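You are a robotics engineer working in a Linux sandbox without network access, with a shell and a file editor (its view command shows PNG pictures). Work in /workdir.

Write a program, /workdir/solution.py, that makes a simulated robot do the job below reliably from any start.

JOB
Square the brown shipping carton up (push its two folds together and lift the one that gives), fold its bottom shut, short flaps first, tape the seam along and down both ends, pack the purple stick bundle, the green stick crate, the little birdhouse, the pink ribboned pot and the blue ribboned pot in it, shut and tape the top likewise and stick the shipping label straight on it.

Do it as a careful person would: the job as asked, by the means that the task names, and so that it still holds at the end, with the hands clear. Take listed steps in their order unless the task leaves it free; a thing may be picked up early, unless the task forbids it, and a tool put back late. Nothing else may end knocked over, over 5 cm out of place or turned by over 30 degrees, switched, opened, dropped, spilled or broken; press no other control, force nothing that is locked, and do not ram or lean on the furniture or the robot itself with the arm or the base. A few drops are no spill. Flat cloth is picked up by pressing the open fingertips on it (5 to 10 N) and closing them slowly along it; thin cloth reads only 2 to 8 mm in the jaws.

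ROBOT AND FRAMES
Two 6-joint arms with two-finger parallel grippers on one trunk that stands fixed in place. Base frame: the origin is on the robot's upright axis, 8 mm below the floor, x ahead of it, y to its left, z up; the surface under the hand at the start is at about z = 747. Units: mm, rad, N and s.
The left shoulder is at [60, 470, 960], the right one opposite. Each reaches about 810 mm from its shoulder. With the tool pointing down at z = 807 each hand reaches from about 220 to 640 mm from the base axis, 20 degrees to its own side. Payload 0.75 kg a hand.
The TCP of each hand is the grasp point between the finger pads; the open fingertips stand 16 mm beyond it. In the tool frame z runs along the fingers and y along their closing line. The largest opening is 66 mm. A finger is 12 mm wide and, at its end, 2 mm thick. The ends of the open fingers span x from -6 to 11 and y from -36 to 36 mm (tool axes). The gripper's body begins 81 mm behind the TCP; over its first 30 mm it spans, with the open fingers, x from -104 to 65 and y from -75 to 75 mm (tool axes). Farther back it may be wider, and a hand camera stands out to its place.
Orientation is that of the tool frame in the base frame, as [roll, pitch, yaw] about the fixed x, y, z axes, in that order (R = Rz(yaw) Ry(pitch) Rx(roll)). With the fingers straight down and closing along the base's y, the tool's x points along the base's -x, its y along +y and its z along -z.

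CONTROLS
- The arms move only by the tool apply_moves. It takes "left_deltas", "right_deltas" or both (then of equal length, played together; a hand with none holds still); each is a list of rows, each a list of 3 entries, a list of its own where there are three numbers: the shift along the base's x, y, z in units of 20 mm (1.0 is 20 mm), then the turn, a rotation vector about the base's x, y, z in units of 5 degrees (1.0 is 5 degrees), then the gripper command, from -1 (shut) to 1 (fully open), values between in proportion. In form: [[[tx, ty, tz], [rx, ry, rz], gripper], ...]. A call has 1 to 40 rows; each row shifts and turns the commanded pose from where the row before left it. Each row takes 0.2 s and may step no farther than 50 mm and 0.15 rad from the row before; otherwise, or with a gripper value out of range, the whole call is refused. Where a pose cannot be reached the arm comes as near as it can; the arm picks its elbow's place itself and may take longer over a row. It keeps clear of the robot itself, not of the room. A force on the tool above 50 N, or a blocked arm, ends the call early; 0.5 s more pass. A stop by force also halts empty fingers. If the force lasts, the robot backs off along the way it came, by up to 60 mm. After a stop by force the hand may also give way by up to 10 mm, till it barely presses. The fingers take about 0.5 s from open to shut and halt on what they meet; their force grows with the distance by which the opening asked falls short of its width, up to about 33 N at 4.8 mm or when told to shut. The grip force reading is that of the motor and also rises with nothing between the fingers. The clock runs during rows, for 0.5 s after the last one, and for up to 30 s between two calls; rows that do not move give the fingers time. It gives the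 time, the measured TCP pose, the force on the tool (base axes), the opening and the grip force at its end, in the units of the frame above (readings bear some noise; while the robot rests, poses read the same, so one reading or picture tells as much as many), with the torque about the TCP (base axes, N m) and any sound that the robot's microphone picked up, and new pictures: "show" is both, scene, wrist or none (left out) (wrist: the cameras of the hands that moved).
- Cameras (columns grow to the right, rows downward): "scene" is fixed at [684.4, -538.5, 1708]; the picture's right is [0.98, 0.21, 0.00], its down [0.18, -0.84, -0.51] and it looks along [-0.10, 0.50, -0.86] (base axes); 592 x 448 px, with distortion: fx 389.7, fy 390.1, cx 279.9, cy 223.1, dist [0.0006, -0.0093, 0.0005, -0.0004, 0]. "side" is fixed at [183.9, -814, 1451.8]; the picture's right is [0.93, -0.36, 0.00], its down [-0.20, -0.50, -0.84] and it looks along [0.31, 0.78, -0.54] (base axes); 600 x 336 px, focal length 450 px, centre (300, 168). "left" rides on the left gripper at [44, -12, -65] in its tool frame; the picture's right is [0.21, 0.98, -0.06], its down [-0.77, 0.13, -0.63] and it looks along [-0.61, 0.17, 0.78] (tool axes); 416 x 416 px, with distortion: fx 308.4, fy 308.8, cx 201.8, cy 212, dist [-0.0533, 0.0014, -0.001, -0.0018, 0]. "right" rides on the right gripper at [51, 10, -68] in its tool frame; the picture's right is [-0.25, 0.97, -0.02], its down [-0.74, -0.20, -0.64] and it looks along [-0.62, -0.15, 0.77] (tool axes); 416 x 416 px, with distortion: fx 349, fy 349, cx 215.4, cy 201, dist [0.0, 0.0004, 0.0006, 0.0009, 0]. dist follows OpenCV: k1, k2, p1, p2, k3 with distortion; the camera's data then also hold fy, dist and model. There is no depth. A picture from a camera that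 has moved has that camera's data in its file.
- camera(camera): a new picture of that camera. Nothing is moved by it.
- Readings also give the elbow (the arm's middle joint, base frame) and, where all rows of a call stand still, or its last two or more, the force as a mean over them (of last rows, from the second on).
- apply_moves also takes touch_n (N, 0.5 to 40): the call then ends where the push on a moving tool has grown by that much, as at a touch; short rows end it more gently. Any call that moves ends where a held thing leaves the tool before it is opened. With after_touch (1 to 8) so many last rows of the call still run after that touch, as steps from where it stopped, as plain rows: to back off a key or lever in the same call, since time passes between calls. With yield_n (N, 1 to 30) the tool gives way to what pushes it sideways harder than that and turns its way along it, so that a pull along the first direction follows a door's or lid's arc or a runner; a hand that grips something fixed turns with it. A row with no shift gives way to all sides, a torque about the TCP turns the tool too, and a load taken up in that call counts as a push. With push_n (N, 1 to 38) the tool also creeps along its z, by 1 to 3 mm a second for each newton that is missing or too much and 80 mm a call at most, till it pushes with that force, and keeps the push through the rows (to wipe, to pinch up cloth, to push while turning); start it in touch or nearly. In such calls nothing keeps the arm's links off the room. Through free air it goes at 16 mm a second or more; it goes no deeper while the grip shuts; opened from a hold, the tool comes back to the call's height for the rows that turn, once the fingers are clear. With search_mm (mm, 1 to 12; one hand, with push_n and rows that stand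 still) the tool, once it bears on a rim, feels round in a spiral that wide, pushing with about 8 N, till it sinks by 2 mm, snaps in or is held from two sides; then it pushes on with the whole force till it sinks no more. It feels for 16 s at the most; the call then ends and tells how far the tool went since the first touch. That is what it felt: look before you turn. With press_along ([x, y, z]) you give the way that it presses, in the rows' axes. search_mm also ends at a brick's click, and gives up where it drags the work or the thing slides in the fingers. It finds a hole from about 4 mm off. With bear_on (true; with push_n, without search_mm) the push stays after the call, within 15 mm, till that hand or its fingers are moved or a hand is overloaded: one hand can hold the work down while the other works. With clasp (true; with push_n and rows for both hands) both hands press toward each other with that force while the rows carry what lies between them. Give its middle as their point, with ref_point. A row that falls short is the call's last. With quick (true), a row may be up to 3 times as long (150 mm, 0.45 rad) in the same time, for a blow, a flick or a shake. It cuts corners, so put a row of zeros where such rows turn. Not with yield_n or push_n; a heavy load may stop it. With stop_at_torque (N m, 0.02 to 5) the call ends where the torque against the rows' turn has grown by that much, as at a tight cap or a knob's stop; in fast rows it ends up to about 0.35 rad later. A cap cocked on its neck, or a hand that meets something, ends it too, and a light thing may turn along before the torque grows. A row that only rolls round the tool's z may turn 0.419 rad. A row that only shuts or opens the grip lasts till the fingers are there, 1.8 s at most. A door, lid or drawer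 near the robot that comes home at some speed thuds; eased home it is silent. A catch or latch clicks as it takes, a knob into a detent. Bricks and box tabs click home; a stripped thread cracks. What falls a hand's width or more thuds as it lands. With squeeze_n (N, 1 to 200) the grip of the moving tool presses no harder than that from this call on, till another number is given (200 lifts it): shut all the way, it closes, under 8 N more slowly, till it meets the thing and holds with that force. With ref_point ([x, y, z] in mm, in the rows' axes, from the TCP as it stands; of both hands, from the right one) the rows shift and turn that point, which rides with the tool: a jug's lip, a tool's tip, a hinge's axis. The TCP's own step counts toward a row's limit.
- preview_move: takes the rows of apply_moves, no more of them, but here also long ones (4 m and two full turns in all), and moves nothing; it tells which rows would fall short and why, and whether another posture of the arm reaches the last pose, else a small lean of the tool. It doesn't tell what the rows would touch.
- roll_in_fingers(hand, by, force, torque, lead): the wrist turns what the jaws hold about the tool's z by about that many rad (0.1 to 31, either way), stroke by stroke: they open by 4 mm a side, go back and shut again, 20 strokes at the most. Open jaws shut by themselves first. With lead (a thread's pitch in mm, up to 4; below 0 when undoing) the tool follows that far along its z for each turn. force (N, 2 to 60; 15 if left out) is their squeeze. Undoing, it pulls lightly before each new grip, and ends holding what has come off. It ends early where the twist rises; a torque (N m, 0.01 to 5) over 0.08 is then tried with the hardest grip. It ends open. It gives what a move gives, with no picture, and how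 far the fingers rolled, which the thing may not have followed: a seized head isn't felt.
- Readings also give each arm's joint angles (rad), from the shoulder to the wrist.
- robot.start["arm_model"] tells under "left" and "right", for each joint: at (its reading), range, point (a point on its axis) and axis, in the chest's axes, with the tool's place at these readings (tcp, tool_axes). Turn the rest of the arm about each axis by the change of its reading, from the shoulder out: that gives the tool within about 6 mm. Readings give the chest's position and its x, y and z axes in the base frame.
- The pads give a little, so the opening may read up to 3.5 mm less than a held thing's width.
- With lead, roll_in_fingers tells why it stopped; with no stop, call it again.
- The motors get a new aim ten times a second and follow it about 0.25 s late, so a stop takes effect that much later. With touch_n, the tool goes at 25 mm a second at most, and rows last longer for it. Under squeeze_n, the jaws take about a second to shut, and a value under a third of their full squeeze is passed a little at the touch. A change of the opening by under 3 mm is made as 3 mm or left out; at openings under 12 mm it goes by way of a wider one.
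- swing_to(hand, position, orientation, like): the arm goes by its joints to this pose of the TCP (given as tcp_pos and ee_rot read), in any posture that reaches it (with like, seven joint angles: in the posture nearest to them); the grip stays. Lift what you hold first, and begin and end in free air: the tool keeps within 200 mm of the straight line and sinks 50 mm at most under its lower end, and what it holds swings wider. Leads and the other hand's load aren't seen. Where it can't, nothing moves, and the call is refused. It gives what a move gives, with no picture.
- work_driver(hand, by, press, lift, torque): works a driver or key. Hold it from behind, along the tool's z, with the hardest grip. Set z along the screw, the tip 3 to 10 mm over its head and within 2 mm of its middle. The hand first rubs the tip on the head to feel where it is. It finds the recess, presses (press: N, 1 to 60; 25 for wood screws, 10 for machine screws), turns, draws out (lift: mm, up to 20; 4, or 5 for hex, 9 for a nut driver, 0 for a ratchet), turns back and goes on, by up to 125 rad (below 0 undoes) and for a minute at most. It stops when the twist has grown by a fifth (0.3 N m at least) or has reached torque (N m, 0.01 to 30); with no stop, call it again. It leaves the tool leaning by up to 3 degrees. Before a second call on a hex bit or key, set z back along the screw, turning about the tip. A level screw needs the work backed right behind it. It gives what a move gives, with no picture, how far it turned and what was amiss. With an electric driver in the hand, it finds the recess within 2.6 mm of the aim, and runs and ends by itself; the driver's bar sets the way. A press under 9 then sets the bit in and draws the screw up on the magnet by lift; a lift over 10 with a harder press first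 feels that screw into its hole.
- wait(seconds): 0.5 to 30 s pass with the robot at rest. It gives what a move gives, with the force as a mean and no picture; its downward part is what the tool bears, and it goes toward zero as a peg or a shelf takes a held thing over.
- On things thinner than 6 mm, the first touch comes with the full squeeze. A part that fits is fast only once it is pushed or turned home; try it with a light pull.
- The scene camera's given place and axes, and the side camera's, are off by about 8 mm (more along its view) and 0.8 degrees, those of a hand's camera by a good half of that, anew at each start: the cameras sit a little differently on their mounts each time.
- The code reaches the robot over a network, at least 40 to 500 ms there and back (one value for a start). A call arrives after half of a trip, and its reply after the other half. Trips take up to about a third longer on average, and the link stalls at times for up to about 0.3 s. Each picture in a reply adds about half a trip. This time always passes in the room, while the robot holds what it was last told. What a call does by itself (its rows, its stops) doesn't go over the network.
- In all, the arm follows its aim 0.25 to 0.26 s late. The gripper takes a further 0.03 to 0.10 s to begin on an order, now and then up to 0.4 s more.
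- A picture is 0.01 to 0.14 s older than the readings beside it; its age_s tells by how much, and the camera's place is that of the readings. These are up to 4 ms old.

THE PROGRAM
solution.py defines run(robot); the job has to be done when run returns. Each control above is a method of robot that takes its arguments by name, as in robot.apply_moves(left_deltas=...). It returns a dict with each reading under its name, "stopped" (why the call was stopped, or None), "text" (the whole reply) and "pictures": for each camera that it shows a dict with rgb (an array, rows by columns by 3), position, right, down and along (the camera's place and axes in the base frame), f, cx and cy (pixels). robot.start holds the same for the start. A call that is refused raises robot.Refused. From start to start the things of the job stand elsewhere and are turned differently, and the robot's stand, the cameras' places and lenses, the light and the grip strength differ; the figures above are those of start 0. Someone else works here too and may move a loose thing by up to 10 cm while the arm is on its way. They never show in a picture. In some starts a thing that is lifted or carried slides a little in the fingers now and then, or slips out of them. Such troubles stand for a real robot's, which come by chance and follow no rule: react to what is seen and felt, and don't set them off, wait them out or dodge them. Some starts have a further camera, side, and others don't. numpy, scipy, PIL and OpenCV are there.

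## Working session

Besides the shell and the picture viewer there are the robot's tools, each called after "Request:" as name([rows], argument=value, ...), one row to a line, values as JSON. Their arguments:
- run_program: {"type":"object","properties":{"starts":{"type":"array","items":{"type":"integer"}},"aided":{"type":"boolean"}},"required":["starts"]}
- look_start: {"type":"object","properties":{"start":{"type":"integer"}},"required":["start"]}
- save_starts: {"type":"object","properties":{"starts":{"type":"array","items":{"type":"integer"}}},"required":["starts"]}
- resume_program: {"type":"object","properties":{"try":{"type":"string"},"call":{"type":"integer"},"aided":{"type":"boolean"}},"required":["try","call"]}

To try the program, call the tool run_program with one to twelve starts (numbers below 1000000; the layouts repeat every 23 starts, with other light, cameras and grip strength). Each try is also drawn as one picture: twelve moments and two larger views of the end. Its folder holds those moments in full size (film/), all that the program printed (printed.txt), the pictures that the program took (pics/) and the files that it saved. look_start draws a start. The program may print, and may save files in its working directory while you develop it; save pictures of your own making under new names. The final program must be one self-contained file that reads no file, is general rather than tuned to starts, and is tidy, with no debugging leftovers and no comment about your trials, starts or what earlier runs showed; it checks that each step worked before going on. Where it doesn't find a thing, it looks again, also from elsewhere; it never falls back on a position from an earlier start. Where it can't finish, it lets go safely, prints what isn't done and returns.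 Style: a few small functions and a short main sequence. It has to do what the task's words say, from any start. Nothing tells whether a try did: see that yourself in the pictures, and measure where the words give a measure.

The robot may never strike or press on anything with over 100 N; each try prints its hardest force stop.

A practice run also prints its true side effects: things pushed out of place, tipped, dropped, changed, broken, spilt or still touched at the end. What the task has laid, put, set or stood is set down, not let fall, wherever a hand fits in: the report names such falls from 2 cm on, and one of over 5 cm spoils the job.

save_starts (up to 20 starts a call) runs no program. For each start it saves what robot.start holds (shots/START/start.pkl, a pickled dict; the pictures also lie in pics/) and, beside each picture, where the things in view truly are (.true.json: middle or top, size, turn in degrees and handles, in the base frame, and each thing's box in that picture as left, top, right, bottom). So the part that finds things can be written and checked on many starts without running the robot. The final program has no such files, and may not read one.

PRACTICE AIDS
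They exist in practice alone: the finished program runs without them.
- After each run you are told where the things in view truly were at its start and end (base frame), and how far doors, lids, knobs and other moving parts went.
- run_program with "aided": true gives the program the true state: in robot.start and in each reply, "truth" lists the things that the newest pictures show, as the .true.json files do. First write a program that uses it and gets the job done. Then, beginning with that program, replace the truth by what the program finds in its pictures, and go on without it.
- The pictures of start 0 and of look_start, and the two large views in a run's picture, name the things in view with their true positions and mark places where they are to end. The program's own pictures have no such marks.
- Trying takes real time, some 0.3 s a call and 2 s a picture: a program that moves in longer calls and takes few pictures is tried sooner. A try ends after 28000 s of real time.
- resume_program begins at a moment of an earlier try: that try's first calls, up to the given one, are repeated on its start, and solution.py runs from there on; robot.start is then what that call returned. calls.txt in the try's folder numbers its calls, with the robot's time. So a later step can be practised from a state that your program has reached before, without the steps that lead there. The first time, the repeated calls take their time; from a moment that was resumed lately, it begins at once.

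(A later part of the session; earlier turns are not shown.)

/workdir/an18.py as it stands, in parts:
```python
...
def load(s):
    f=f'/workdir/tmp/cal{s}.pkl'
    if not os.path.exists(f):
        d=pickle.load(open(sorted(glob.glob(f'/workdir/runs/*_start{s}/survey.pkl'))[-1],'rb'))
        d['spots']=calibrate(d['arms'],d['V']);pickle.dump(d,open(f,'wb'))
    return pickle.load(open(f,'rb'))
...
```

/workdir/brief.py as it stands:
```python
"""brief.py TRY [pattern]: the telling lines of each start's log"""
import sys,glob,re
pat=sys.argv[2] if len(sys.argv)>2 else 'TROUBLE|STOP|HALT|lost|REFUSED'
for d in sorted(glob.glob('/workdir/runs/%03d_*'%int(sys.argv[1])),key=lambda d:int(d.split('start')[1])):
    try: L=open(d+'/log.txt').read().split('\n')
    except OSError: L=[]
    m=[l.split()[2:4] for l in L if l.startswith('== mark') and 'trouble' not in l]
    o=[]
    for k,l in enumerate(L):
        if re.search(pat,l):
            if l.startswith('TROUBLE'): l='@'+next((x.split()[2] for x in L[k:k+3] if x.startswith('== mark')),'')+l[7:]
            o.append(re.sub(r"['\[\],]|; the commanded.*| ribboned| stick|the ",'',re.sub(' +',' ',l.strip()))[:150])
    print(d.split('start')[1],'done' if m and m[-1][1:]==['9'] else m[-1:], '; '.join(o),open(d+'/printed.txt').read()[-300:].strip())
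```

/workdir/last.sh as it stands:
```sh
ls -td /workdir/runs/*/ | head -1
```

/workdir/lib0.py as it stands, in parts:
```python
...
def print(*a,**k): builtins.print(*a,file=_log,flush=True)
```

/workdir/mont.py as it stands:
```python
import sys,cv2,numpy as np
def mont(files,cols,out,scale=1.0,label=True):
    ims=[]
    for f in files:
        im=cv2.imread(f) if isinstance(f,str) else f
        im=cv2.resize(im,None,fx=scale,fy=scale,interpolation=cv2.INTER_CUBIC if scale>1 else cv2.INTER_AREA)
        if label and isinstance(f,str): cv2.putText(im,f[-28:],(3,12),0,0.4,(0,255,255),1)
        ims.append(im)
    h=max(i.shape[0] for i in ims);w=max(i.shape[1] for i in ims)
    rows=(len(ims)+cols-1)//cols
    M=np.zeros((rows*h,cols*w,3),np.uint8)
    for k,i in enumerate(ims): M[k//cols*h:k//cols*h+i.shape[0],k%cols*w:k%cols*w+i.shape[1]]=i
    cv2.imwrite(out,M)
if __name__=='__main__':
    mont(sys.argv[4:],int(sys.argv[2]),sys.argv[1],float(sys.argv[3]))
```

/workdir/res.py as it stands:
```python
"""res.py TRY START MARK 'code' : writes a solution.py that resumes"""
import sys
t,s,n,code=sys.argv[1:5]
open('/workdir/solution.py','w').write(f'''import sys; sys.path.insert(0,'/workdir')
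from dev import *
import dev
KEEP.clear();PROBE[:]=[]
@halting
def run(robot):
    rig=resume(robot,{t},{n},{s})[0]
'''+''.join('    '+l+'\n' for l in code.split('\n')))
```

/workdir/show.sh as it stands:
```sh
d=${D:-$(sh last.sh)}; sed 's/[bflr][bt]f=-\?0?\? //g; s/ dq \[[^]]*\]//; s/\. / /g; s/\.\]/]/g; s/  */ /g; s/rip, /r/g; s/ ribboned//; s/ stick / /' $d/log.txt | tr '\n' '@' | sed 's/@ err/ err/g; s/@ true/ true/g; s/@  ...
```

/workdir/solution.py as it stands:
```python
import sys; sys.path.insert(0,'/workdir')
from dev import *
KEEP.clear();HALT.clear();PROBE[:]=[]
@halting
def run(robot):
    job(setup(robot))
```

```bash
cd /workdir && cat src/j_pack.py src/k_label.py src/l_clear.py src/m_main.py; python3 brief.py 94 'TROUBLE|HALT|lost'
```

```text
# ---------------------------------------------------------------- packing

Berth = namedtuple("Berth", "arm tilt pose room points")
FLOOR = -RIM + CARD / 2


def berths(rig, box, name, gone):
    """Where in the carton a good could be set down, by which arm and with which tilt of the hand."""
    block, found = THINGS[name].blocks[0], []
    spots = grid(np.linspace(-48, 48, 9), np.linspace(-84, 84, 15), (FLOOR,))
    lining = box.but(pose=Pose()).lining()
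    for arm, tilt in product(rig.arms, TILTS):
        leeway = access(rig, arm, name, rig.things[name], tilt, rig.blocks(arm, (name, "other arm", *gone))) + 7
        grip = holding(name, tilt)
        shape = np.vstack([block.outline(-0.5), grip(hand_points(2 * block.half[1] + 12))])
        lowest = shape[np.argsort(shape[:, 2])[:70]]
        for R in [turn(Z, yaw) for yaw in range(0, 360, 15)] if leeway > 2 else ():
            wrists = box.pose(spots + R @ grip(-Z * HAND)) + Z * 100 - arm.mount
            room = np.minimum((REACH - np.linalg.norm(wrists, axis=1)) * 0.7, leeway)
            room = np.minimum(room, clearance(spots[:, None] + shape @ R.T, lining))
            found += [Berth(arm, tilt, Pose(spots[k], R), room[k], spots[k] + lowest @ R.T)
                      for k in np.flatnonzero(room > 2)]
    return found


def arranged(options, placed_last, gap, chance):
    """A berth for each good in turn such that all keep this gap, or None."""
    left = {}
    for name, spots in options.items():
        room = clearance(np.array([spot.points for spot in spots]), placed_last) if placed_last else [gap] * len(spots)
        left[name] = [spot for spot, space in zip(spots, room) if min(space, spot.room) >= gap]
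        if not left[name]:
            return None
    if not left:
        return {}
    name = next(iter(left))
    spots = left.pop(name)
    for k in chance.permutation(len(spots))[:3 + len(left)]:
        rest = arranged(left, solids(name, spots[k].pose), gap, chance)
        if rest is not None:
            return {name: spots[k], **rest}
    return None


def stowage(rig, box):
    """The roomiest berths for the goods on the table, beside those that are packed."""
    names = [name for name in GOODS if name not in rig.packed]
    options = {name: berths(rig, box, name, names[:k]) for k, name in enumerate(names)}
    packed = [block for item in rig.packed.items() for block in solids(*item)]
    for gap in np.arange(12, 1, -0.5) if all(options.values()) else ():
        plan = arranged(options, packed, gap, np.random.default_rng(int(2 * gap)))
        if plan is not None:
            log('stowage',gap,*[f'{b.arm.name[0]}{b.tilt}{ints([*b.pose.p[:2],b.pose.yaw])}' for b in plan.values()])
            return plan
    raise Trouble("the goods find no room in the carton")


def stow(rig, name, berth):
    arm = berth.arm
    pick_up(rig, arm, name, holds(name, berth.tilt))
    rig.go(arm, arm.goal + Z * 70, speed=80)
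    down = rig.carton.pose @ berth.pose @ holding(name, berth.tilt)
    above = down + Z * 185 + 40 * unit((arm.mount - down.p) * (X + Y))
    rig.travel({arm: [above, down + Z * 100, down]})
    rig.go(arm, down + Z * 100)
    rig.settle(arm)
    rig.packed[name] = rig.carton.pose.inv @ lower(rig, arm, down, 12)
    rig.go(arm, down + Z * 100, above, speed=80);stowed_log(rig,arm,name)


def spread_flaps(rig):
    """Bends the flaps outward, out of the hands' way."""
    for sides, slants in (((LEFT, RIGHT), SLANTS), ((BACK, FRONT), (38, 45))):
        if rig.carton.upper[list(sides)].max() > SPREAD + 15:
            bend_flaps(rig, sides, spreading, slants, SPREAD)


def pack(rig):
    spread_flaps(rig)
    for name in GOODS:
        if name not in rig.packed:
            see(rig, name)
    for name, berth in stowage(rig, rig.carton).items():
        park(rig, rig.other(berth.arm))
        stow(rig, name, berth)
        see_carton(rig, rig.carton, rig.arms)


# ---------------------------------------------------------------- the label

PEELING = [(-5, 0, 8), (-20, 0, 20), (-45, 0, 40), (-70, 0, 120)]
LAYING = [(14, 0, 90), (14, 0, 55), (7, 0, 35), (3, 0, 20), (1, 0, 7)]


def label_hold(heading, pitch):
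    """A hand that pinches the label's free end, about its middle; x leads to the other end."""
    R = turn(Z, heading) @ turn(Y, pitch) @ axes(X, x=Y)
    return placed(TIP, vec(-43, -np.clip(heading / 2, -24, 24), 0), R)


def dab(rig, spot, along, slants):
    """Presses the left fingertips on the label; returns the way off it."""
    way = rig.choose(rig.left, (pressing(spot(X * along), 40, 8, spot.yaw, *style) for style in product(slants, ROLLS)),
                     ("carton", "other arm"))
    rig.travel({rig.left: way})
    rig.go(rig.left, way[0], speed=50)
    return way[1]


def stick_label(rig):
    """Lays the label along the front flap with the right hand and presses it down with the left."""
    left, right = rig.arms
    park(rig, left)
    spot = rig.carton.pose @ level(-44, 0, LID, 90)
    pick_up(rig, right, "label", [label_hold(0, pitch) for pitch in (35, 28, 20)])
    feeder = remember(rig, "label", rig.things["label"])
    right.cargo = grid((-38, 38), (-20, 20), (16, 116))
    rig.go(right, [right.goal + feeder.R @ shift for shift in PEELING], speed=40)
    laying = [spot @ (label_hold(0, 20) + shift) for shift in LAYING]
    rig.travel({right: laying})
    view = snap(rig, right);view and log('   label in hand',view.sample(evidence(view, "white"), (right.pose @ right.hold.inv)(grid((-30,-15,0,20),(-20,20),(0,))[None])));view and dump(rig,view)
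    rig.go(right, laying, speed=40);probe(rig,'laid')
    right.unload()
    rig.go(left, dab(rig, spot, 38, (30, 15)))
    lift = dab(rig, spot, 0, (30, 15))
    rig.go(right, Step(right.goal + Z * 3, 9), None, None, right.goal + spot.R @ (-30, 0, 5), speed=30)
    rig.go(right, right.goal + spot.R @ (-60, 0, 45))
    park(rig, right)
    rig.go(left, lift)
    rig.go(left, dab(rig, spot, -38, (45, 55, 30)))
    remember(rig, "label", spot)
    del rig.room["label"]
    see(rig, "label")


# ---------------------------------------------------------------- making room

SQUARING_SPOTS = grid((430, 450, 465), range(-40, 121, 20), (-12, -6, 0))


def swept(rig, ways, blocks=()):
    """The points low over the table that hands on these ways and these blocks take up."""
    points = np.vstack([step.to(hand_points(30)) for step in steps_of(ways) if step.to] + [block.filling() for block in blocks])
    return points[points[:, 2] < rig.place.p[2] + 80]


def passage(box, end):
    return [box.but(pose=pose).bulk()[0] for pose in carried(box, end)]


def squaring_space(rig, flat):
    return swept(rig, squaring(flat), solids("flat carton", flat) + passage(opened(flat), rig.place + Z * FLAP_END))


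def turning_space(rig):
    upturned, (lying, toppled) = Carton(rig.place + Z * FLAP_END, upper=SHUT), lying_down(rig.place)
    return swept(rig, toppling(upturned, toppled, 32), passage(upturned, toppled) + passage(lying, rig.place + Z * LID))


def roomy(rig, arm, name, grip):
    return rig.leeway(arm, reaching(name, grip), rig.blocks(arm, (name, "other arm"))) > -2


def handy(rig, name, pose, doubt=0):
    """Tells whether a thing could be fetched from a pose in its turn; for a good, with the open carton at its place."""
    if name not in GOODS:
        return all(roomy(rig, rig.right, name, pose @ hold) for skew in (-doubt, doubt) for hold in holds(name, 0, skew))
    before = list(GOODS)[:list(GOODS).index(name) + 1]
    blocks = rig.blocks(rig.left, ("flat carton", "other arm", *before)) + Carton(rig.place + Z * LID, 0, [SPREAD - 12] * 4, SHUT).bulk()
    return any(access(rig, arm, name, pose, tilt, blocks) > doubt / 2 - 1 for tilt, arm in product(TILTS[:5], rig.arms))


def in_the_way(rig, space):
    return [name for name in (*GOODS, "tape gun") if clearance(space, rig.room[name]) < 12]


def free_spots(rig, name, near, space):
    """Poses for a thing on the table, the nearest first, clear of a space and of all other things."""
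    others = rig.blocks(rig.left, (name, "table", "other arm"))
    shifts = 70 * np.sinh(np.linspace(-2.45, 2.45, 41))
    for *shift, arc in sorted(grid(shifts, shifts, shifts[8:33:2]), key=np.linalg.norm):
        pose = level(*near.p + (*shift, 0), near.yaw + 0.6 * arc)
        blocks = solids(name, pose)
        if (rig.table.distance(blocks[0].outline(0)).max() < -10
                and clearance(np.vstack([block.filling() for block in blocks]), others) > (22 if name in GOODS else 8)
                and clearance(space, blocks) > 20 and handy(rig, name, pose, 6)):
            yield pose


def put_back(rig, arm, near, space):
    """Sets down what a hand holds at the nearest free spot to a pose."""
    for spot in free_spots(rig, arm.held, near, space):
        if roomy(rig, arm, arm.held, spot @ arm.hold):
            log('back',ints((spot.p-near.p)[:2]),round((spot@near.inv).yaw))
            return set_down(rig, arm, spot)
    raise Trouble(f"the {arm.held} finds no room on the table")


def put_aside(rig, name, space):
    """Moves a thing to the nearest free spot; tells whether a hand could do that."""
    grips = [(arm, hold) for skew, tilt, arm in product(SKEWS, TILTS, rig.arms)
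             for hold in holds(name, tilt, skew) if roomy(rig, arm, name, rig.things[name] @ hold)]
    for spot in free_spots(rig, name, rig.things[name], space) if grips else ():
        for arm in rig.arms:
            fitting = [hold for hand, hold in grips if hand is arm and roomy(rig, arm, name, spot @ hold)]
            if fitting:
                log('aside',name,arm.name,ints(rig.things[name].p[:2]),'to',ints(spot.p[:2]),round(spot.yaw-rig.things[name].yaw))
                pick_up(rig, arm, name, fitting)
                rig.go(arm, arm.goal + Z * 70, speed=80)
                set_down(rig, arm, spot)
                park(rig, arm)
                return True
    return False


def make_room(rig):
    """Moves aside what is in the way or hard to fetch, having chosen where the carton is to be squared."""
    def bother(flat):
        moves = sum(1 if name in GOODS else 2.5 for name in in_the_way(rig, squaring_space(rig, flat)))
        return 150 * moves + apart(flat, rig.things["flat carton"])

    flat = rig.flat_place = min((level(x, y, rig.place.p[2], yaw) for x, y, yaw in SQUARING_SPOTS), key=bother);log('flat to',ints(flat.p),round(flat.yaw))
    gun_path = Block(rig.place @ Pose((0, -50, 60)), (60, 480, 40))
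    space = np.vstack([squaring_space(rig, flat), turning_space(rig), gun_path.filling()])
    if "tape gun" in in_the_way(rig, squaring_space(rig, flat)) or not handy(rig, "tape gun", rig.things["tape gun"]):
        expect(put_aside(rig, "tape gun", squaring_space(rig, flat)), "the tape gun is in the way")
    for _ in range(9):
        awkward = [name for name in GOODS if name in in_the_way(rig, space) or not handy(rig, name, rig.things[name])]
        if not awkward:
            return
        if not any(put_aside(rig, name, space) for name in awkward):
            space = np.vstack([space, Block(rig.things[awkward[0]], (130, 130, 60)).filling()]);log('stuck',awkward)
    raise Trouble("the table is too crowded")


def drawing(rig, arm, spot, start, goal):
    """The way of a hand that bears on a spot of the carton and draws it from one pose to another."""
    def way(slant, roll):
        bear, lift = pressing(start(spot), 50, 7, 120 * arm.side, slant, roll)
        return [bear, [carried_along(bear[-1], motion) for motion in motions], carried_along(lift, motions[-1])]

    motions = [start.toward(goal, part) @ start.inv for part in (0.5, 1)]
    return rig.choose(arm, (way(*style) for style in product((0, 15, 30), ROLLS)), ("flat carton", "carton", "table", "other arm"))


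def slide_flat(rig, goal):
    def plan(flat):
        return {arm: drawing(rig, arm, (30, 130 * arm.side - 85, 2 * CARD), flat, goal) for arm in rig.arms}

    for _ in range(4):
        if apart(rig.things["flat carton"], goal) < 12:
            return
        rig.move(approach(rig, "flat carton", plan), speed=50)
        remember(rig, "flat carton", goal)
        see(rig, "flat carton", [view for arm in rig.arms for view in overlook(rig, arm, goal((0, 100 * arm.side - 85, 0)))])
    raise Trouble("the flat carton does not slide")


# ---------------------------------------------------------------- the job

def seal(rig):
    """Shuts and tapes the upper end of the carton; flaps that some tape holds shut are only taped anew."""
    if rig.carton.upper.min() > 75:
        step_aside(rig, rig.carton)
    else:
        fold_shut(rig)
    tape_seam(rig, rig.carton.bulk()[0].filling() if rig.packed else turning_space(rig))


def tidy_up(rig):
    """Takes the hands away; if the carton has kept the gun from its own place, that is seen to first."""
    box = rig.carton
    if apart(rig.things["tape gun"], rig.gun_home) > 35:
        if clearance(box.bulk()[0].filling(), solids("tape gun", rig.gun_home)) < 20:
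            rig.bound_for = box.but(pose=box.pose + Y * 110)
            way = drawing(rig, rig.left, Z * LID, box.pose, rig.bound_for.pose)
            reach_carton(rig, {rig.left: way})
            rig.go(rig.left, way, speed=50)
            see_carton(rig, rig.bound_for, rig.arms)
        take_gun(rig)
        put_back(rig, rig.right, rig.gun_home, rig.carton.bulk()[0].filling())
    park(rig, *rig.arms)


JOB = [("finding the things", take_stock), ("making room", make_room), ("squaring the carton", square_up),
       ("standing it up", stand_up), ("shutting and taping its bottom", seal), ("turning it over", turn_over),
       ("packing it", pack), ("shutting and taping its top", seal), ("sticking the label on", stick_label),
       ("putting the gun back", tidy_up)]


def let_go(rig, arms):
    """Puts back what these hands hold and takes them clear of everything."""
    for arm in arms:
        with suppress(Trouble):
            if arm.held not in rig.things:
                arm.unload()
                rig.go(arm, Step(arm.aim, min(arm.width + 15, OPEN)), None)
            rig.go(arm, arm.goal @ Pose(-Z * 30) + Z * 70, speed=60)
    for arm in reversed(arms):
        with suppress(Trouble):
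            if arm.held:
                set_down(rig, arm, rig.things[arm.held])
            park(rig, arm)


def persist(rig, step, arms, tries=4):
    """Does a step; after a mishap these hands get clear, find the carton anew and try again."""
    for attempt in range(1, tries + 1):
        try:
            if attempt > 1 and rig.carton:
                see_carton(rig, rig.carton, arms, (rig.carton.shear != 0, 1, 1, 1, 1), [rig.bound_for])
            return step(rig)
        except Trouble:
            trouble_log(rig)
            let_go(rig, arms)
            if attempt == tries:
                raise


def run(robot):
    rig = Rig(robot)
    for k, (_, step) in enumerate(JOB):
        try:
            persist(rig, step, rig.arms)
        except Trouble as trouble:
            print(f"Stopped, as {trouble}. Not done: {', '.join(what for what, _ in JOB[k:])}.")
            return
    print("The carton is packed, taped and labelled.")
25 [['304', '3']] lost at 2 1 67; @170 tape gun slipped from fingers make_room93 put_aside76 go68 move55 play36 lose45; @397 no tape comes off roll run_tape74 lay_tape50; @448 no tape comes off roll run_tape74 lay_tape50; @500 no tape comes off roll run_tape74 lay_tape50; @557 no tape comes off roll run_tape74 lay_tape50; @571 no tape comes off roll seal11 tape_seam89 persist56 run_tape74 lay_tape50; HALT Halt() 16 6 120 58 136 
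35 [['1059', '7']] @948 tape does not cover seam and both ends seal11 tape_seam94 expect23; @1074 stopped in row 7 (right hand): force on tool passed its limit at 50 N (readings are from after stop); @1114 fingers did not shut on label as they should stick_label29 pick_up84 expect23; @1155 fingers did not shut on label as they should stick_label29 pick_up84 expect23; @1190 fingers did not shut on label as they should stick_label29 pick_up84 expect23; HALT Trouble(fingers did not shut on label as they should) 16 6 120 56 29 84 23 
36 [['766', '6']] @906 stopped in row 2 (right hand): force on tool passed its limit at 50 N (readings are from after stop); @910 stopped in row 4 (right hand): force on tool passed its limit at 50 N (readings are from after stop); @914 stopped in row 6 (right hand): arm was blocked; @918 stopped in row 4 (right hand): force on tool passed its limit at 50 N (readings are from after stop); @921 stopped in row 4 (right hand): force on tool passed its limit at 50 N (readings are from after stop); @941 stopped in row 4 (right hand): force on tool passed its limit at 50 N (readings are from after stop); HALT Halt() 16 6 120 58 136 
37 [['781', '6']] @823 fingers missed a short flap seal10 fold_shut125 tuck_in114 expect23; @864 fingers missed a short flap seal10 fold_shut125 tuck_in114 expect23; @899 fingers missed a short flap seal10 fold_shut125 tuck_in114 expect23; @938 fingers missed a short flap seal10 fold_shut125 tuck_in114 expect23; HALT Trouble(fingers missed a short flap) 16 6 120 56 10 125 114 23 
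38 done @941 stopped in row 7 (right hand): force on tool passed its limit at 50 N (readings are from after stop) 
39 done @895 fingers missed a short flap seal10 fold_shut125 tuck_in114 expect23; @935 fingers missed a short flap seal10 fold_shut125 tuck_in114 expect23 
40 [['260', '3']] @363 no tape comes off roll run_tape74 lay_tape50; @416 no tape comes off roll run_tape74 lay_tape50; @468 no tape comes off roll run_tape74 lay_tape50; lost at 3 2 74; @500 tape gun slipped from fingers run_tape72 take_gun29 go68 move55 play36 lose45; @506 tape gun slipped from fingers seal11 tape_seam89 persist56 run_tape72 take_gun29 go68 move55 play36 lose45; @602 no tape comes off roll run_tape74 lay_tape50; HALT Halt() 16 6 120 56 11 89 58 136 
41 [['894', '7']] @908 stopped in row 1 (right hand): force on tool passed its limit at 51 N (readings are from after stop); @949 stopped in row 1 (right hand): force on tool passed its limit at 50 N (readings are from after stop); @982 stopped in row 1 (right hand): force on tool passed its limit at 50 N (readings are from after stop); @1021 stopped in row 1 (right hand): force on tool passed its limit at 50 N (readings are from after stop); HALT Trouble(stopped in row 1 (right hand): force on tool passed its limit at 50 N (readings are from after stop) 
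42 [['492', '5']] @794 stopped in row 2 (left hand): force on tool passed its limit at 64 N (readings are from after stop); @831 blue pot is not to be seen pack84 see184; @869 blue pot is not to be seen pack84 see184; @909 blue pot is not to be seen pack84 see184; HALT Trouble(blue pot is not to be seen) 16 6 120 56 84 184 
43 done  
44 [['565', '3']] @663 no tape comes off roll run_tape74 lay_tape50; @722 no tape comes off roll run_tape74 lay_tape50; @767 stopped in row 4 (right hand): force on tool passed its limit at 50 N (readings are from after stop); @814 stopped in row 4 (right hand): force on tool passed its limit at 50 N (readings are from after stop); @828 stopped in row 4 (right hand): force on tool passed its limit at 50 N (readings are from after stop); @906 stopped in row 2 (right hand): force on tool passed its limit at 50 N (readings are from after stop); HALT Halt() 16 6 120 56 11 89 58 136 
45 [['284', '3']] @389 no tape comes off roll run_tape77 lay_tape50; @443 right arm cannot reach  362. 136. 1120. run_tape75 lay_tape46 braced29 move54 leg266; @446 stopped in row 4 (right hand): force on tool passed its limit at 50 N (readings are from after stop); @449 stopped in row 8 (right hand): force on tool passed its limit at 50 N (readings are from after stop); @452 stopped in row 8 (right hand): force on tool passed its limit at 50 N (readings are from after stop); @480 right arm has no room for its work seal10 fold_shut131 choose124; HALT Halt() 16 6 120 58 136 
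```

```bash
cd /workdir && for s in 25 40; do D=runs/094_start$s sh show.sh | grep -v "^[0-9]* saw " | sed -n '/mark .* 3 /,$p' | head -48; echo; done; for s in 25 35 36 37 38 39 40 41 42 43 44 45; do echo $s $(grep -h "^cal" runs/094_start$s/log.txt) $(grep -h "gun True\|gun False" runs/094_start$s/log.txt | head -1) $(grep -h roller runs/094_start$s/log.txt | head -1); done
```

```text
== mark 304 3 standing it up 37s clock 677
314 near 0.94
 pinch 2.5 2.6
324 box [378 -31 872] moved [-2 -3] -0 shear 0 [-1 56 -1 95] 0.97 2 true lbf=51 rbf=96 lsr=7 bw=92 walls off [0 0 0] [-4 5 0] [-2 2 0] [-2 2 0]
!! STOP call 330 stopped in row 1 (left hand): the held thing left the tool; the commanded pose is now the measured one
364 box [396 -36 872] moved [18 -5] 9 shear 0 [90 90 90 90] 0.98 2 true lsr=7 bw=92 walls off [1 -4 0] [-4 2 0] [-3 -3 0]
375 grip tape gun right 22.2
 gun True centre [-4 1 0] dip -13 swing 0
 roller [1 -119 4]
 roller [1 -107 6]
 roller [2 -96 11]
TROUBLE no tape comes off the roll ['run_tape74', 'lay_tape50']
== mark 397 trouble
417 box [378 -13 872] moved [-18 24] 3 shear 0 [90 90 90 90] 0.98 2 true lsr=7 bw=92 walls off [1 -3 0] [-4 2 0] [-3 -2 0]
425 grip tape gun right 22.3
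 gun True centre [-6 2 -14] dip -34 swing 3
 roller [0 -114 3]
 roller [0 -104 7]
 roller [1 -96 11]
TROUBLE no tape comes off the roll ['run_tape74', 'lay_tape50']
== mark 448 trouble
469 box [368 5 872] moved [-9 17] 5 shear 0 [90 90 90 90] 0.98 2 true lsr=7 bw=92 walls off [0 -3 0] [-3 0 0] [-1 -2 0] [-1 -2 0]
477 grip tape gun right 22.2
 gun True centre [-6 -1 -5] dip -20 swing 1
 roller [2 -118 4]
 roller [2 -109 10]
 roller [2 -101 15]
TROUBLE no tape comes off the roll ['run_tape74', 'lay_tape50']
== mark 500 trouble
522 box [361 14 872] moved [-8 10] 2 shear 0 [84 90 90 90] 0.98 2 true lsr=7 bw=91 walls off [-1 0 0] [-3 1 0] [-3 0 0] [-2 1 0]
532 grip tape gun right 22.1
 gun True centre [5 2 -1] dip -10 swing 0
 roller [0 -129 -2]
 roller [1 -117 1]
 roller [1 -109 5]
TROUBLE no tape comes off the roll ['run_tape74', 'lay_tape50']
== mark 557 trouble
TROUBLE no tape comes off the roll ['seal11', 'tape_seam89', 'persist56', 'run_tape74', 'lay_tape50']
== mark 571 trouble
HALT Halt() [16, 6, 120, 58, 136]

== mark 260 3 standing it up 36s clock 614
269 near 0.93
 pinch 2.2 2.4
283 box [379 -29 872] moved [-1 -1] -1 shear 0 [0 55 0 95] 0.97 2 true lbf=51 rbf=100 bw=91 walls off [3 -3 -1] [0 1 -1] [2 0 -1]
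!! STOP call 290 stopped in row 25 (left hand): the held thing left the tool; the commanded pose is now the measured one
!! STOP call 292 stopped in row 2 (left hand): the held thing left the tool; the commanded pose is now the measured one
!! STOP call 293 stopped in row 3 (left hand): the held thing left the tool; the commanded pose is now the measured one
!! STOP call 301 stopped in row 2 (left hand): the held thing left the tool; the commanded pose is now the measured one
326 box [407 -37 872] moved [28 -9] 12 shear 0 [90 90 90 90] 0.98 2 true bw=92 walls off [4 -1 -1] [-1 3 -1] [2 1 -1]
340 grip tape gun right 21.7
 gun True centre [-6 -2 -26] dip -47 swing 5
 roller [1 -114 2]
 roller [2 -105 5]
 roller [3 -95 9]
TROUBLE no tape comes off the roll ['run_tape74', 'lay_tape50']
== mark 363 trouble
383 box [408 -38 872] moved [1 -1] 0 shear 0 [90 90 87 90] 0.98 2 true bw=92 walls off [5 -2 -1] [-1 3 -1] [2 -1 -1]
393 grip tape gun right 21.7
 gun True centre [-6 -2 -26] dip -47 swing 4
 roller [1 -115 2]
 roller [2 -105 5]
 roller [1 -93 10]
TROUBLE no tape comes off the roll ['run_tape74', 'lay_tape50']
== mark 416 trouble
438 box [408 -38 872] moved [0 0] 0 shear 0 [90 90 87 90] 0.98 2 true bw=92 walls off [5 -3 -1] [-1 3 -1] [2 -1 -1]
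446 grip tape gun right 21.7
 gun True centre [-7 -2 -24] dip -43 swing 3
 roller [1 -114 1]
 roller [2 -104 4]
 roller [2 -96 10]
TROUBLE no tape comes off the roll ['run_tape74', 'lay_tape50']
== mark 468 trouble
490 box [408 -38 872] moved [-1 0] 0 shear 0 [90 90 86 85] 0.98 2 true bw=92 walls off [5 -2 -1] [-1 3 -1] [1 -1 -1]
498 grip tape gun right 21.7
!! STOP call 499 stopped in row 5 (right hand): the held thing left the tool; the commanded pose is now the measured one
lost at [3 2 74]
TROUBLE the tape gun slipped from the fingers ['run_tape72', 'take_gun29', 'go68', 'move55', 'play36', 'lose45']
== mark 500 trouble
TROUBLE the tape gun slipped from the fingers ['seal11', 'tape_seam89', 'persist56', 'run_tape72', 'take_gun29', 'go68', 'move55', 'play36', 'lose45']
== mark 506 trouble
530 box [406 -34 872] moved [-2 4] -2 shear 0 [53 81 54 80] 0.97 4 true bbf=53 lbf=89 fbf=53 rbf=89 bw=92 walls off [5 -3 -1] [0 2 -1] [3 -1 -1] [2 0 -1]
562 box [409 -30 872] moved [3 4] 1 shear 0 [90 90 86 90] 0.98 2 true bw=92 walls off [5 -4 -1] [-1 2 -1] [1 -2 -1] [3 -1 -1]
571 saw+ tape gun [398 -347 765] 11 0.94 err [0 0]
579 grip tape gun right 21.7
 gun True centre [-6 -2 -28] dip -49 swing 5
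 roller [1 -115 2]
 roller [0 -103 5]
 roller [1 -94 11]

25 cal 8074 13737 0.23 [-0.6 0.3 -0.1 1.8 0.1 1.6] [ 0.2 -0.4 0.2 -0.3 -0.4 1.5] gun True centre [-4 1 0] dip -13 swing 0 roller [1 -119 4]
35 cal 11197 17221 0.26 [-0.2 0.2 -0.1 0.7 -1.3 -0.4] [-0.6 -0.2 -0.4 1.5 -0.7 1.7] gun True centre [0 2 -2] dip -5 swing 1 roller [-1 -130 -4]
36 cal 6900 12819 0.23 [-0.4 0.2 0.1 3.5 -0.3 -1.9] [ 0.2 0.1 0.1 2.2 -3.2 -2.6] gun True centre [0 -1 7] dip -0 swing -0 roller [1 -135 -6]
37 cal 9433 15543 0.25 [ 1.1 -0.2 -0.1 -2.7 2.6 3.2] [-0.4 -0.1 0.1 1.5 0.9 -0.3] gun True centre [-2 -3 -6] dip -0 swing -0 roller [1 -131 -4]
38 cal 5358 10320 0.22 [ 0.4 -0.7 0.1 -1. -0.3 -0.6] [-0.9 -0.3 -0.3 2.3 -0.1 1.3] gun True centre [1 1 -3] dip 1 swing -1 roller [0 -135 -5]
39 cal 8644 14969 0.34 [ 1.4 -0.4 0.4 -3.5 0.1 0.7] [ 0.4 0.1 -0.6 -1.2 0.2 4. ] gun True centre [-5 -3 -6] dip 0 swing 0 roller [2 -121 6]
40 cal 8501 13562 0.24 [ 0.2 -0.1 0.2 0.6 0.2 1. ] [ 0.6 -0.1 -0.1 -0.8 -0.9 -2.5] gun True centre [-6 -2 -26] dip -47 swing 5 roller [1 -114 2]
41 cal 10562 16254 0.25 [ 0.3 -0. 0. -0.2 1.1 -2.2] [ 0.2 0.2 -0.4 -0.4 0.9 0.4] gun True centre [-3 -1 0] dip 0 swing 1 roller [1 -133 -2]
42 cal 9955 15371 0.30 [ 0.1 -0. 0.3 -1.8 -1. 1.9] [ 0. -0.2 -0.3 -0.7 1.1 0.8] gun True centre [-5 -2 -4] dip 1 swing 0 roller [-1 -131 -8]
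43 cal 9551 15233 0.27 [-0.1 -0.3 0.2 -0.5 -1.2 -2.1] [-0.4 0.2 0.5 0.2 -0.5 2.8] gun True centre [-1 -1 -2] dip -0 swing 0 roller [-1 -129 -5]
44 cal 8806 13976 0.23 [-1. -0.2 0.2 1.4 -1. 3.7] [ 0.9 -0.4 0.2 -3.8 1.3 1.3] gun True centre [-2 -1 -22] dip -26 swing 1 roller [1 -116 2]
45 cal 7160 13182 0.21 [ 0.5 -0.1 0.2 -0.8 -0.5 0.5] [ 0.6 0.3 -0.5 -1.3 -0.4 -2.3] gun True centre [0 -2 0] dip -0 swing -0 roller [1 -126 -1]
```

```bash
cd /workdir && grep -n "mark\|gun" runs/094_start40/log.txt | head -12; grep -n "camera" runs/094_start40/calls.txt | awk -F: '$1>328 && $1<348'; ls runs/094_start40/pics | wc -l; python3 - <<'E'
import json,glob
for f in glob.glob('/workdir/shots/17/pics/*.true.json'):
    d=json.load(open(f));d=d if isinstance(d,list) else d['things']
    for t in d:
        if 'gun' in t['name'] or 'label' in t['name'] or 'feeder' in t['name']: print(f[-22:],t)
E
```

```text
3:138 saw tape gun [423 -335 765] 11 0.97 err [3 1]
10:== mark 138 0 finding the things 274s clock 336
16:== mark 164 1 making room 42s clock 403
28:== mark 236 2 squaring the carton 87s clock 552
33:== mark 260 3 standing it up 36s clock 614
44:332 saw tape gun [419 -335 765] 11 0.94 err [0 1]
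45:340 grip tape gun right 21.7
46:      gun True centre [-6 -2 -26] dip -47 swing 5
51:== mark 363 trouble
52:373 saw tape gun [417 -331 765] 11 0.94 err [0 2]
55:389 saw tape gun [417 -332 765] 11 0.94 err [1 1]
56:393 grip tape gun right 21.7
332:332 761.5 s camera
347:347 793.7 s camera
178
ics/000_side.true.json {'name': 'shipping label', 'centre': [658.0, -364.0, 810.0], 'size': [76.0, 114.0, 0.0], 'yaw': -120.0, 'tilt': 0, 'foot_top_z': [809.0, 811.0], 'box': [121, 53, 171, 74]}
cs/000_scene.true.json {'name': 'shipping label', 'centre': [658.0, -364.0, 810.0], 'size': [76.0, 114.0, 0.0], 'yaw': -120.0, 'tilt': 0, 'foot_top_z': [809.0, 811.0], 'box': [327, 86, 369, 120]}
cs/000_right.true.json {'name': 'shipping label', 'centre': [658.0, -364.0, 810.0], 'size': [76.0, 114.0, 0.0], 'yaw': -120.0, 'tilt': 0, 'foot_top_z': [809.0, 811.0]}
ics/000_left.true.json {'name': 'shipping label', 'centre': [658.0, -364.0, 810.0], 'size': [76.0, 114.0, 0.0], 'yaw': -120.0, 'tilt': 0, 'foot_top_z': [809.0, 811.0]}
```

```bash
cd /workdir && ls runs/094_start40/pics | grep png | tr '\n' ' ' | cut -c1-2200; head -3 runs/094_start40/calls.txt; grep -c camera runs/094_start40/calls.txt; head -347 runs/094_start40/calls.txt | grep -c camera
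```

```text
000_left.png 000_right.png 000_scene.png 000_side.png 010_left.png 015_left.png 019_left.png 023_left.png 028_left.png 032_left.png 037_left.png 041_left.png 045_left.png 050_left.png 057_left.png 067_left.png 077_left.png 083_left.png 087_left.png 092_right.png 096_right.png 100_right.png 105_right.png 110_right.png 116_right.png 120_right.png 123_right.png 127_right.png 133_right.png 140_right.png 150_right.png 157_right.png 162_right.png 167_right.png 174_left.png 195_left.png 205_left.png 207_right.png 217_left.png 220_right.png 226_left.png 228_right.png 259_left.png 264_left.png 268_right.png 273_right.png 277_left.png 287_left.png 291_left.png 296_right.png 300_right.png 307_left.png 309_right.png 320_left.png 324_left.png 365_right.png 369_right.png 376_right.png 391_right.png 408_scene.png 418_right.png 426_right.png 429_right.png 435_right.png 447_right.png 463_scene.png 474_right.png 481_right.png 486_right.png 490_right.png 500_right.png 517_scene.png 527_right.png 536_right.png 539_right.png 543_right.png 550_scene.png 556_scene.png 568_left.png 572_left.png 577_right.png 580_right.png 610_right.png 613_right.png 618_right.png 623_right.png 626_right.png 638_right.png 655_scene.png 
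1 3.5 s apply_moves
2 4.4 s swing_to
3 10.4 s apply_moves
85
55
```

```bash
cd /workdir && P=runs/094_start40/pics; python3 mont.py tmp/m.png 3 1.3 $P/376_right.png $P/391_right.png $P/418_right.png
```

```text
(no output)
```

View /workdir/tmp/m.png

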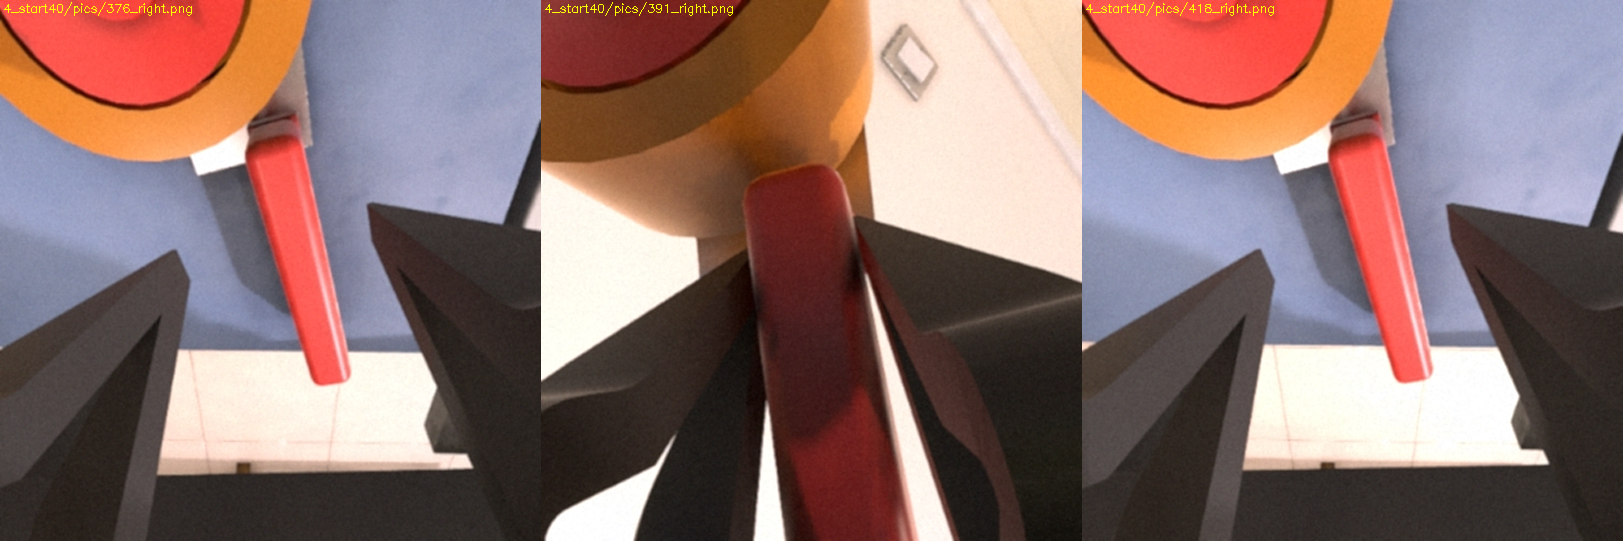

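```bash
cd /workdir && python3 res.py 94 40 138 "R=rig.right
for x,d,p in [(-37,-8,0),(-37,-14,0),(-40,-21,0),(-29,-12,20),(-24,-12,35),(-30,-8,45),(-37,-3,0)]:
    G=dev.GUN_GRIP=placed(TIP,vec(x,-17,d),turn(Y,-p)@axes(-Z,X));log('GRIP',x,d,p)
    try:
        pick_up(rig,R,'tape gun',[G]);g=R.goal;log('F',rig.robot.last['right_grip_force']);gun_in_hand(rig)
        rig.go(R,g+Z*50,speed=80);gun_in_hand(rig);rig.go(R,[None]*15);gun_in_hand(rig)
        lower(rig,R,g,25);rig.go(R,reaching('tape gun',g)[0].to,speed=80)
    except Trouble as e: log('T',e);let_go(rig,[R])
thing('red tape gun');log(T['red tape gun'])"
```

```text
(no output)
```

Request:
resume_program(try="094_start40", call=138, aided=true)

```text
start 40: the program ran to its end; ended at 562 s after 136 calls; force stops 0; side effects: none; picture: runs/095_start40/film.png
truly, at the start (base frame, mm): brown shipping carton middle [445.0, 88.0, 736.0], turned -83.0 degrees; purple stick bundle middle [526.0, 286.0, 747.0], turned 154.0 degrees; brown shipping carton inside top [400.0, 82.0, 823.0], turned -83.0 degrees; green stick crate middle [582.0, 342.0, 751.0], turned 142.0 degrees; little birdhouse middle [645.0, 234.0, 766.0], turned 29.0 degrees; pink ribboned pot middle [732.0, 263.0, 765.0], turned 120.0 degrees; blue ribboned pot middle [416.0, 310.0, 765.0], turned 159.0 degrees; shipping label middle [658.0, -364.0, 810.0], turned -120.0 degrees; brown shipping carton back bottom flap middle [372.0, -92.0, 746.0], turned to 0.0 degrees (shut 90.0, open 0.0); brown shipping carton back wall middle [465.0, -81.0, 746.0], turned to 178.0 degrees (shut 90.0, open 0.0); brown shipping carton front bottom flap middle [351.0, 76.0, 736.0], turned to 0.0 degrees (shut 90.0, open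 0.0); brown shipping carton left bottom flap middle [351.0, 112.0, 743.0], turned to 0.0 degrees (shut 90.0, open 0.0); brown shipping carton left wall middle [440.0, 123.0, 743.0], turned to 2.0 degrees (shut 90.0, open 0.0); brown shipping carton back top flap middle [558.0, -70.0, 746.0], turned to 0.0 degrees (shut 90.0, open 0.0); brown shipping carton front top flap middle [538.0, 99.0, 736.0], turned to 0.0 degrees (shut 90.0, open 0.0); brown shipping carton left top flap middle [530.0, 133.0, 743.0], turned to 0.0 degrees (shut 90.0, open 0.0)
truly, at the end (base frame, mm): brown shipping carton middle [445.0, 88.0, 736.0], turned -83.0 degrees; purple stick bundle middle [526.0, 286.0, 747.0], turned 154.0 degrees; brown shipping carton inside top [400.0, 82.0, 823.0], turned -83.0 degrees; green stick crate middle [582.0, 342.0, 751.0], turned 142.0 degrees; little birdhouse middle [645.0, 234.0, 766.0], turned 29.0 degrees; pink ribboned pot middle [732.0, 263.0, 765.0], turned 120.0 degrees; blue ribboned pot middle [416.0, 310.0, 765.0], turned 159.0 degrees; shipping label middle [658.0, -364.0, 810.0], turned -120.0 degrees; red tape gun middle [401.0, -343.0, 764.0], turned 7.0 degrees; teal satin reel middle [429.0, -553.0, 743.0], turned -94.0 degrees; brown shipping carton right bottom flap middle [380.0, -127.0, 739.0], turned to -0.0 degrees (shut 90.0, open 0.0); brown shipping carton back bottom flap middle [372.0, -92.0, 746.0], turned to 0.0 degrees (shut 90.0, open 0.0); orange satin reel middle [429.0, -632.0, 743.0], turned -94.0 degrees; brown shipping carton back wall middle [465.0, -81.0, 746.0], turned to 178.0 degrees (shut 90.0, open 0.0); label feeder middle [680.0, -377.0, 772.0], turned -120.0 degrees; brown shipping carton back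 top flap middle [558.0, -70.0, 746.0], turned to 0.0 degrees (shut 90.0, open 0.0)
truly, parts that move: brown shipping carton back bottom flap turns from 90 (shut) to 0 (open) degrees: 0 at the start, 0 to 0 on the way, 0 at the end; brown shipping carton back wall turns from 90 (shut) to 0 (open) degrees: 178 at the start, 178 to 178 on the way, 178 at the end; brown shipping carton front bottom flap turns from 90 (shut) to 0 (open) degrees: 0 at the start, 0 to 0 on the way, 0 at the end; brown shipping carton left bottom flap turns from 90 (shut) to 0 (open) degrees: 0 at the start, 0 to 0 on the way, 0 at the end; brown shipping carton left wall turns from 90 (shut) to 0 (open) degrees: 2 at the start, 2 to 2 on the way, 2 at the end; brown shipping carton back top flap turns from 90 (shut) to 0 (open) degrees: 0 at the start, 0 to 0 on the way, 0 at the end; brown shipping carton front top flap turns from 90 (shut) to 0 (open) degrees: 0 at the start, 0 to 0 on the way, 0 at the end; brown shipping carton left top flap turns from 90 (shut) to 0 (open) degrees: 0 at the start, 0 to 0 on the way, 0 at the end
```

```bash
cd /workdir && sh show.sh
```

```text
GRIP -37 -8 0
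145 saw tape gun [419 -335 765] 11 0.95 err [0 1]
149 grip tape gun right 21.7
F 33.1
 gun True centre [1 1 2] dip 0 swing -0
 gun True centre [0 1 -9] dip -16 swing 0
 gun True centre [0 1 -8] dip -16 swing 0
GRIP -37 -14 0
163 saw tape gun [419 -333 765] 10 0.93 err [0 2]
167 grip tape gun right 21.7
F 32.9
 gun True centre [1 1 1] dip 0 swing -1
 gun True centre [2 1 -10] dip -17 swing -1
 gun True centre [2 1 -11] dip -17 swing -0
GRIP -40 -21 0
181 saw tape gun [419 -332 765] 10 0.92 err [1 1]
184 grip tape gun right 21.8
F 32.6
 gun True centre [1 1 1] dip 0 swing -1
 gun True centre [4 1 -10] dip -16 swing -0
 gun True centre [3 1 -11] dip -16 swing -0
GRIP -29 -12 20
196 saw tape gun [418 -329 765] 10 0.96 err [1 0]
200 grip tape gun right 21.7
F 33.3
 gun True centre [-2 1 1] dip -0 swing -1
 gun True centre [-1 1 -1] dip -4 swing -0
 gun True centre [-1 1 -2] dip -5 swing -0
GRIP -24 -12 35
214 saw tape gun [417 -329 765] 9 0.98 err [1 0]
218 grip tape gun right 21.7
F 32.7
 gun True centre [-2 1 1] dip -0 swing -1
 gun True centre [0 2 -2] dip -9 swing -0
 gun True centre [-1 2 -4] dip -9 swing 0
GRIP -30 -8 45
231 saw tape gun [417 -328 765] 9 0.98 err [1 0]
240 grip tape gun right 21.7
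F 32.7
 gun True centre [-3 1 0] dip -0 swing -1
 gun True centre [-18 -13 -51] dip -1 swing -2
!! STOP call 244 stopped in row 1 (right hand): the held thing left the tool; the commanded pose is now the measured one
lost at [1 2 53]
T the tape gun slipped from the fingers
GRIP -37 -3 0
253 saw tape gun [402 -342 765] 7 0.95 err [0 1]
257 saw+ tape gun [403 -342 765] 7 0.93 err [1 1]
262 saw tape gun [403 -342 765] 7 0.93 err [1 1]
265 grip tape gun right 21.7
F 33.1
 gun True centre [1 1 2] dip 0 swing -1
 gun True centre [-1 2 -9] dip -16 swing -0
 gun True centre [0 2 -9] dip -16 swing -0
 T red tape gun 274 [401.0, -343.0, 764.0] 7.0 0 [[310.0, -371.0, 764.0]] [735.0, 793.0]
{'name': 'red tape gun', 'centre': [401.0, -343.0, 764.0], 'size': [307.0, 125.0, 58.0], 'yaw': 7.0, 'tilt': 0, 'foot_top_z': [735.0, 793.0], 'handles': [[310.0, -371.0, 764.0]], 'n': 274}
```

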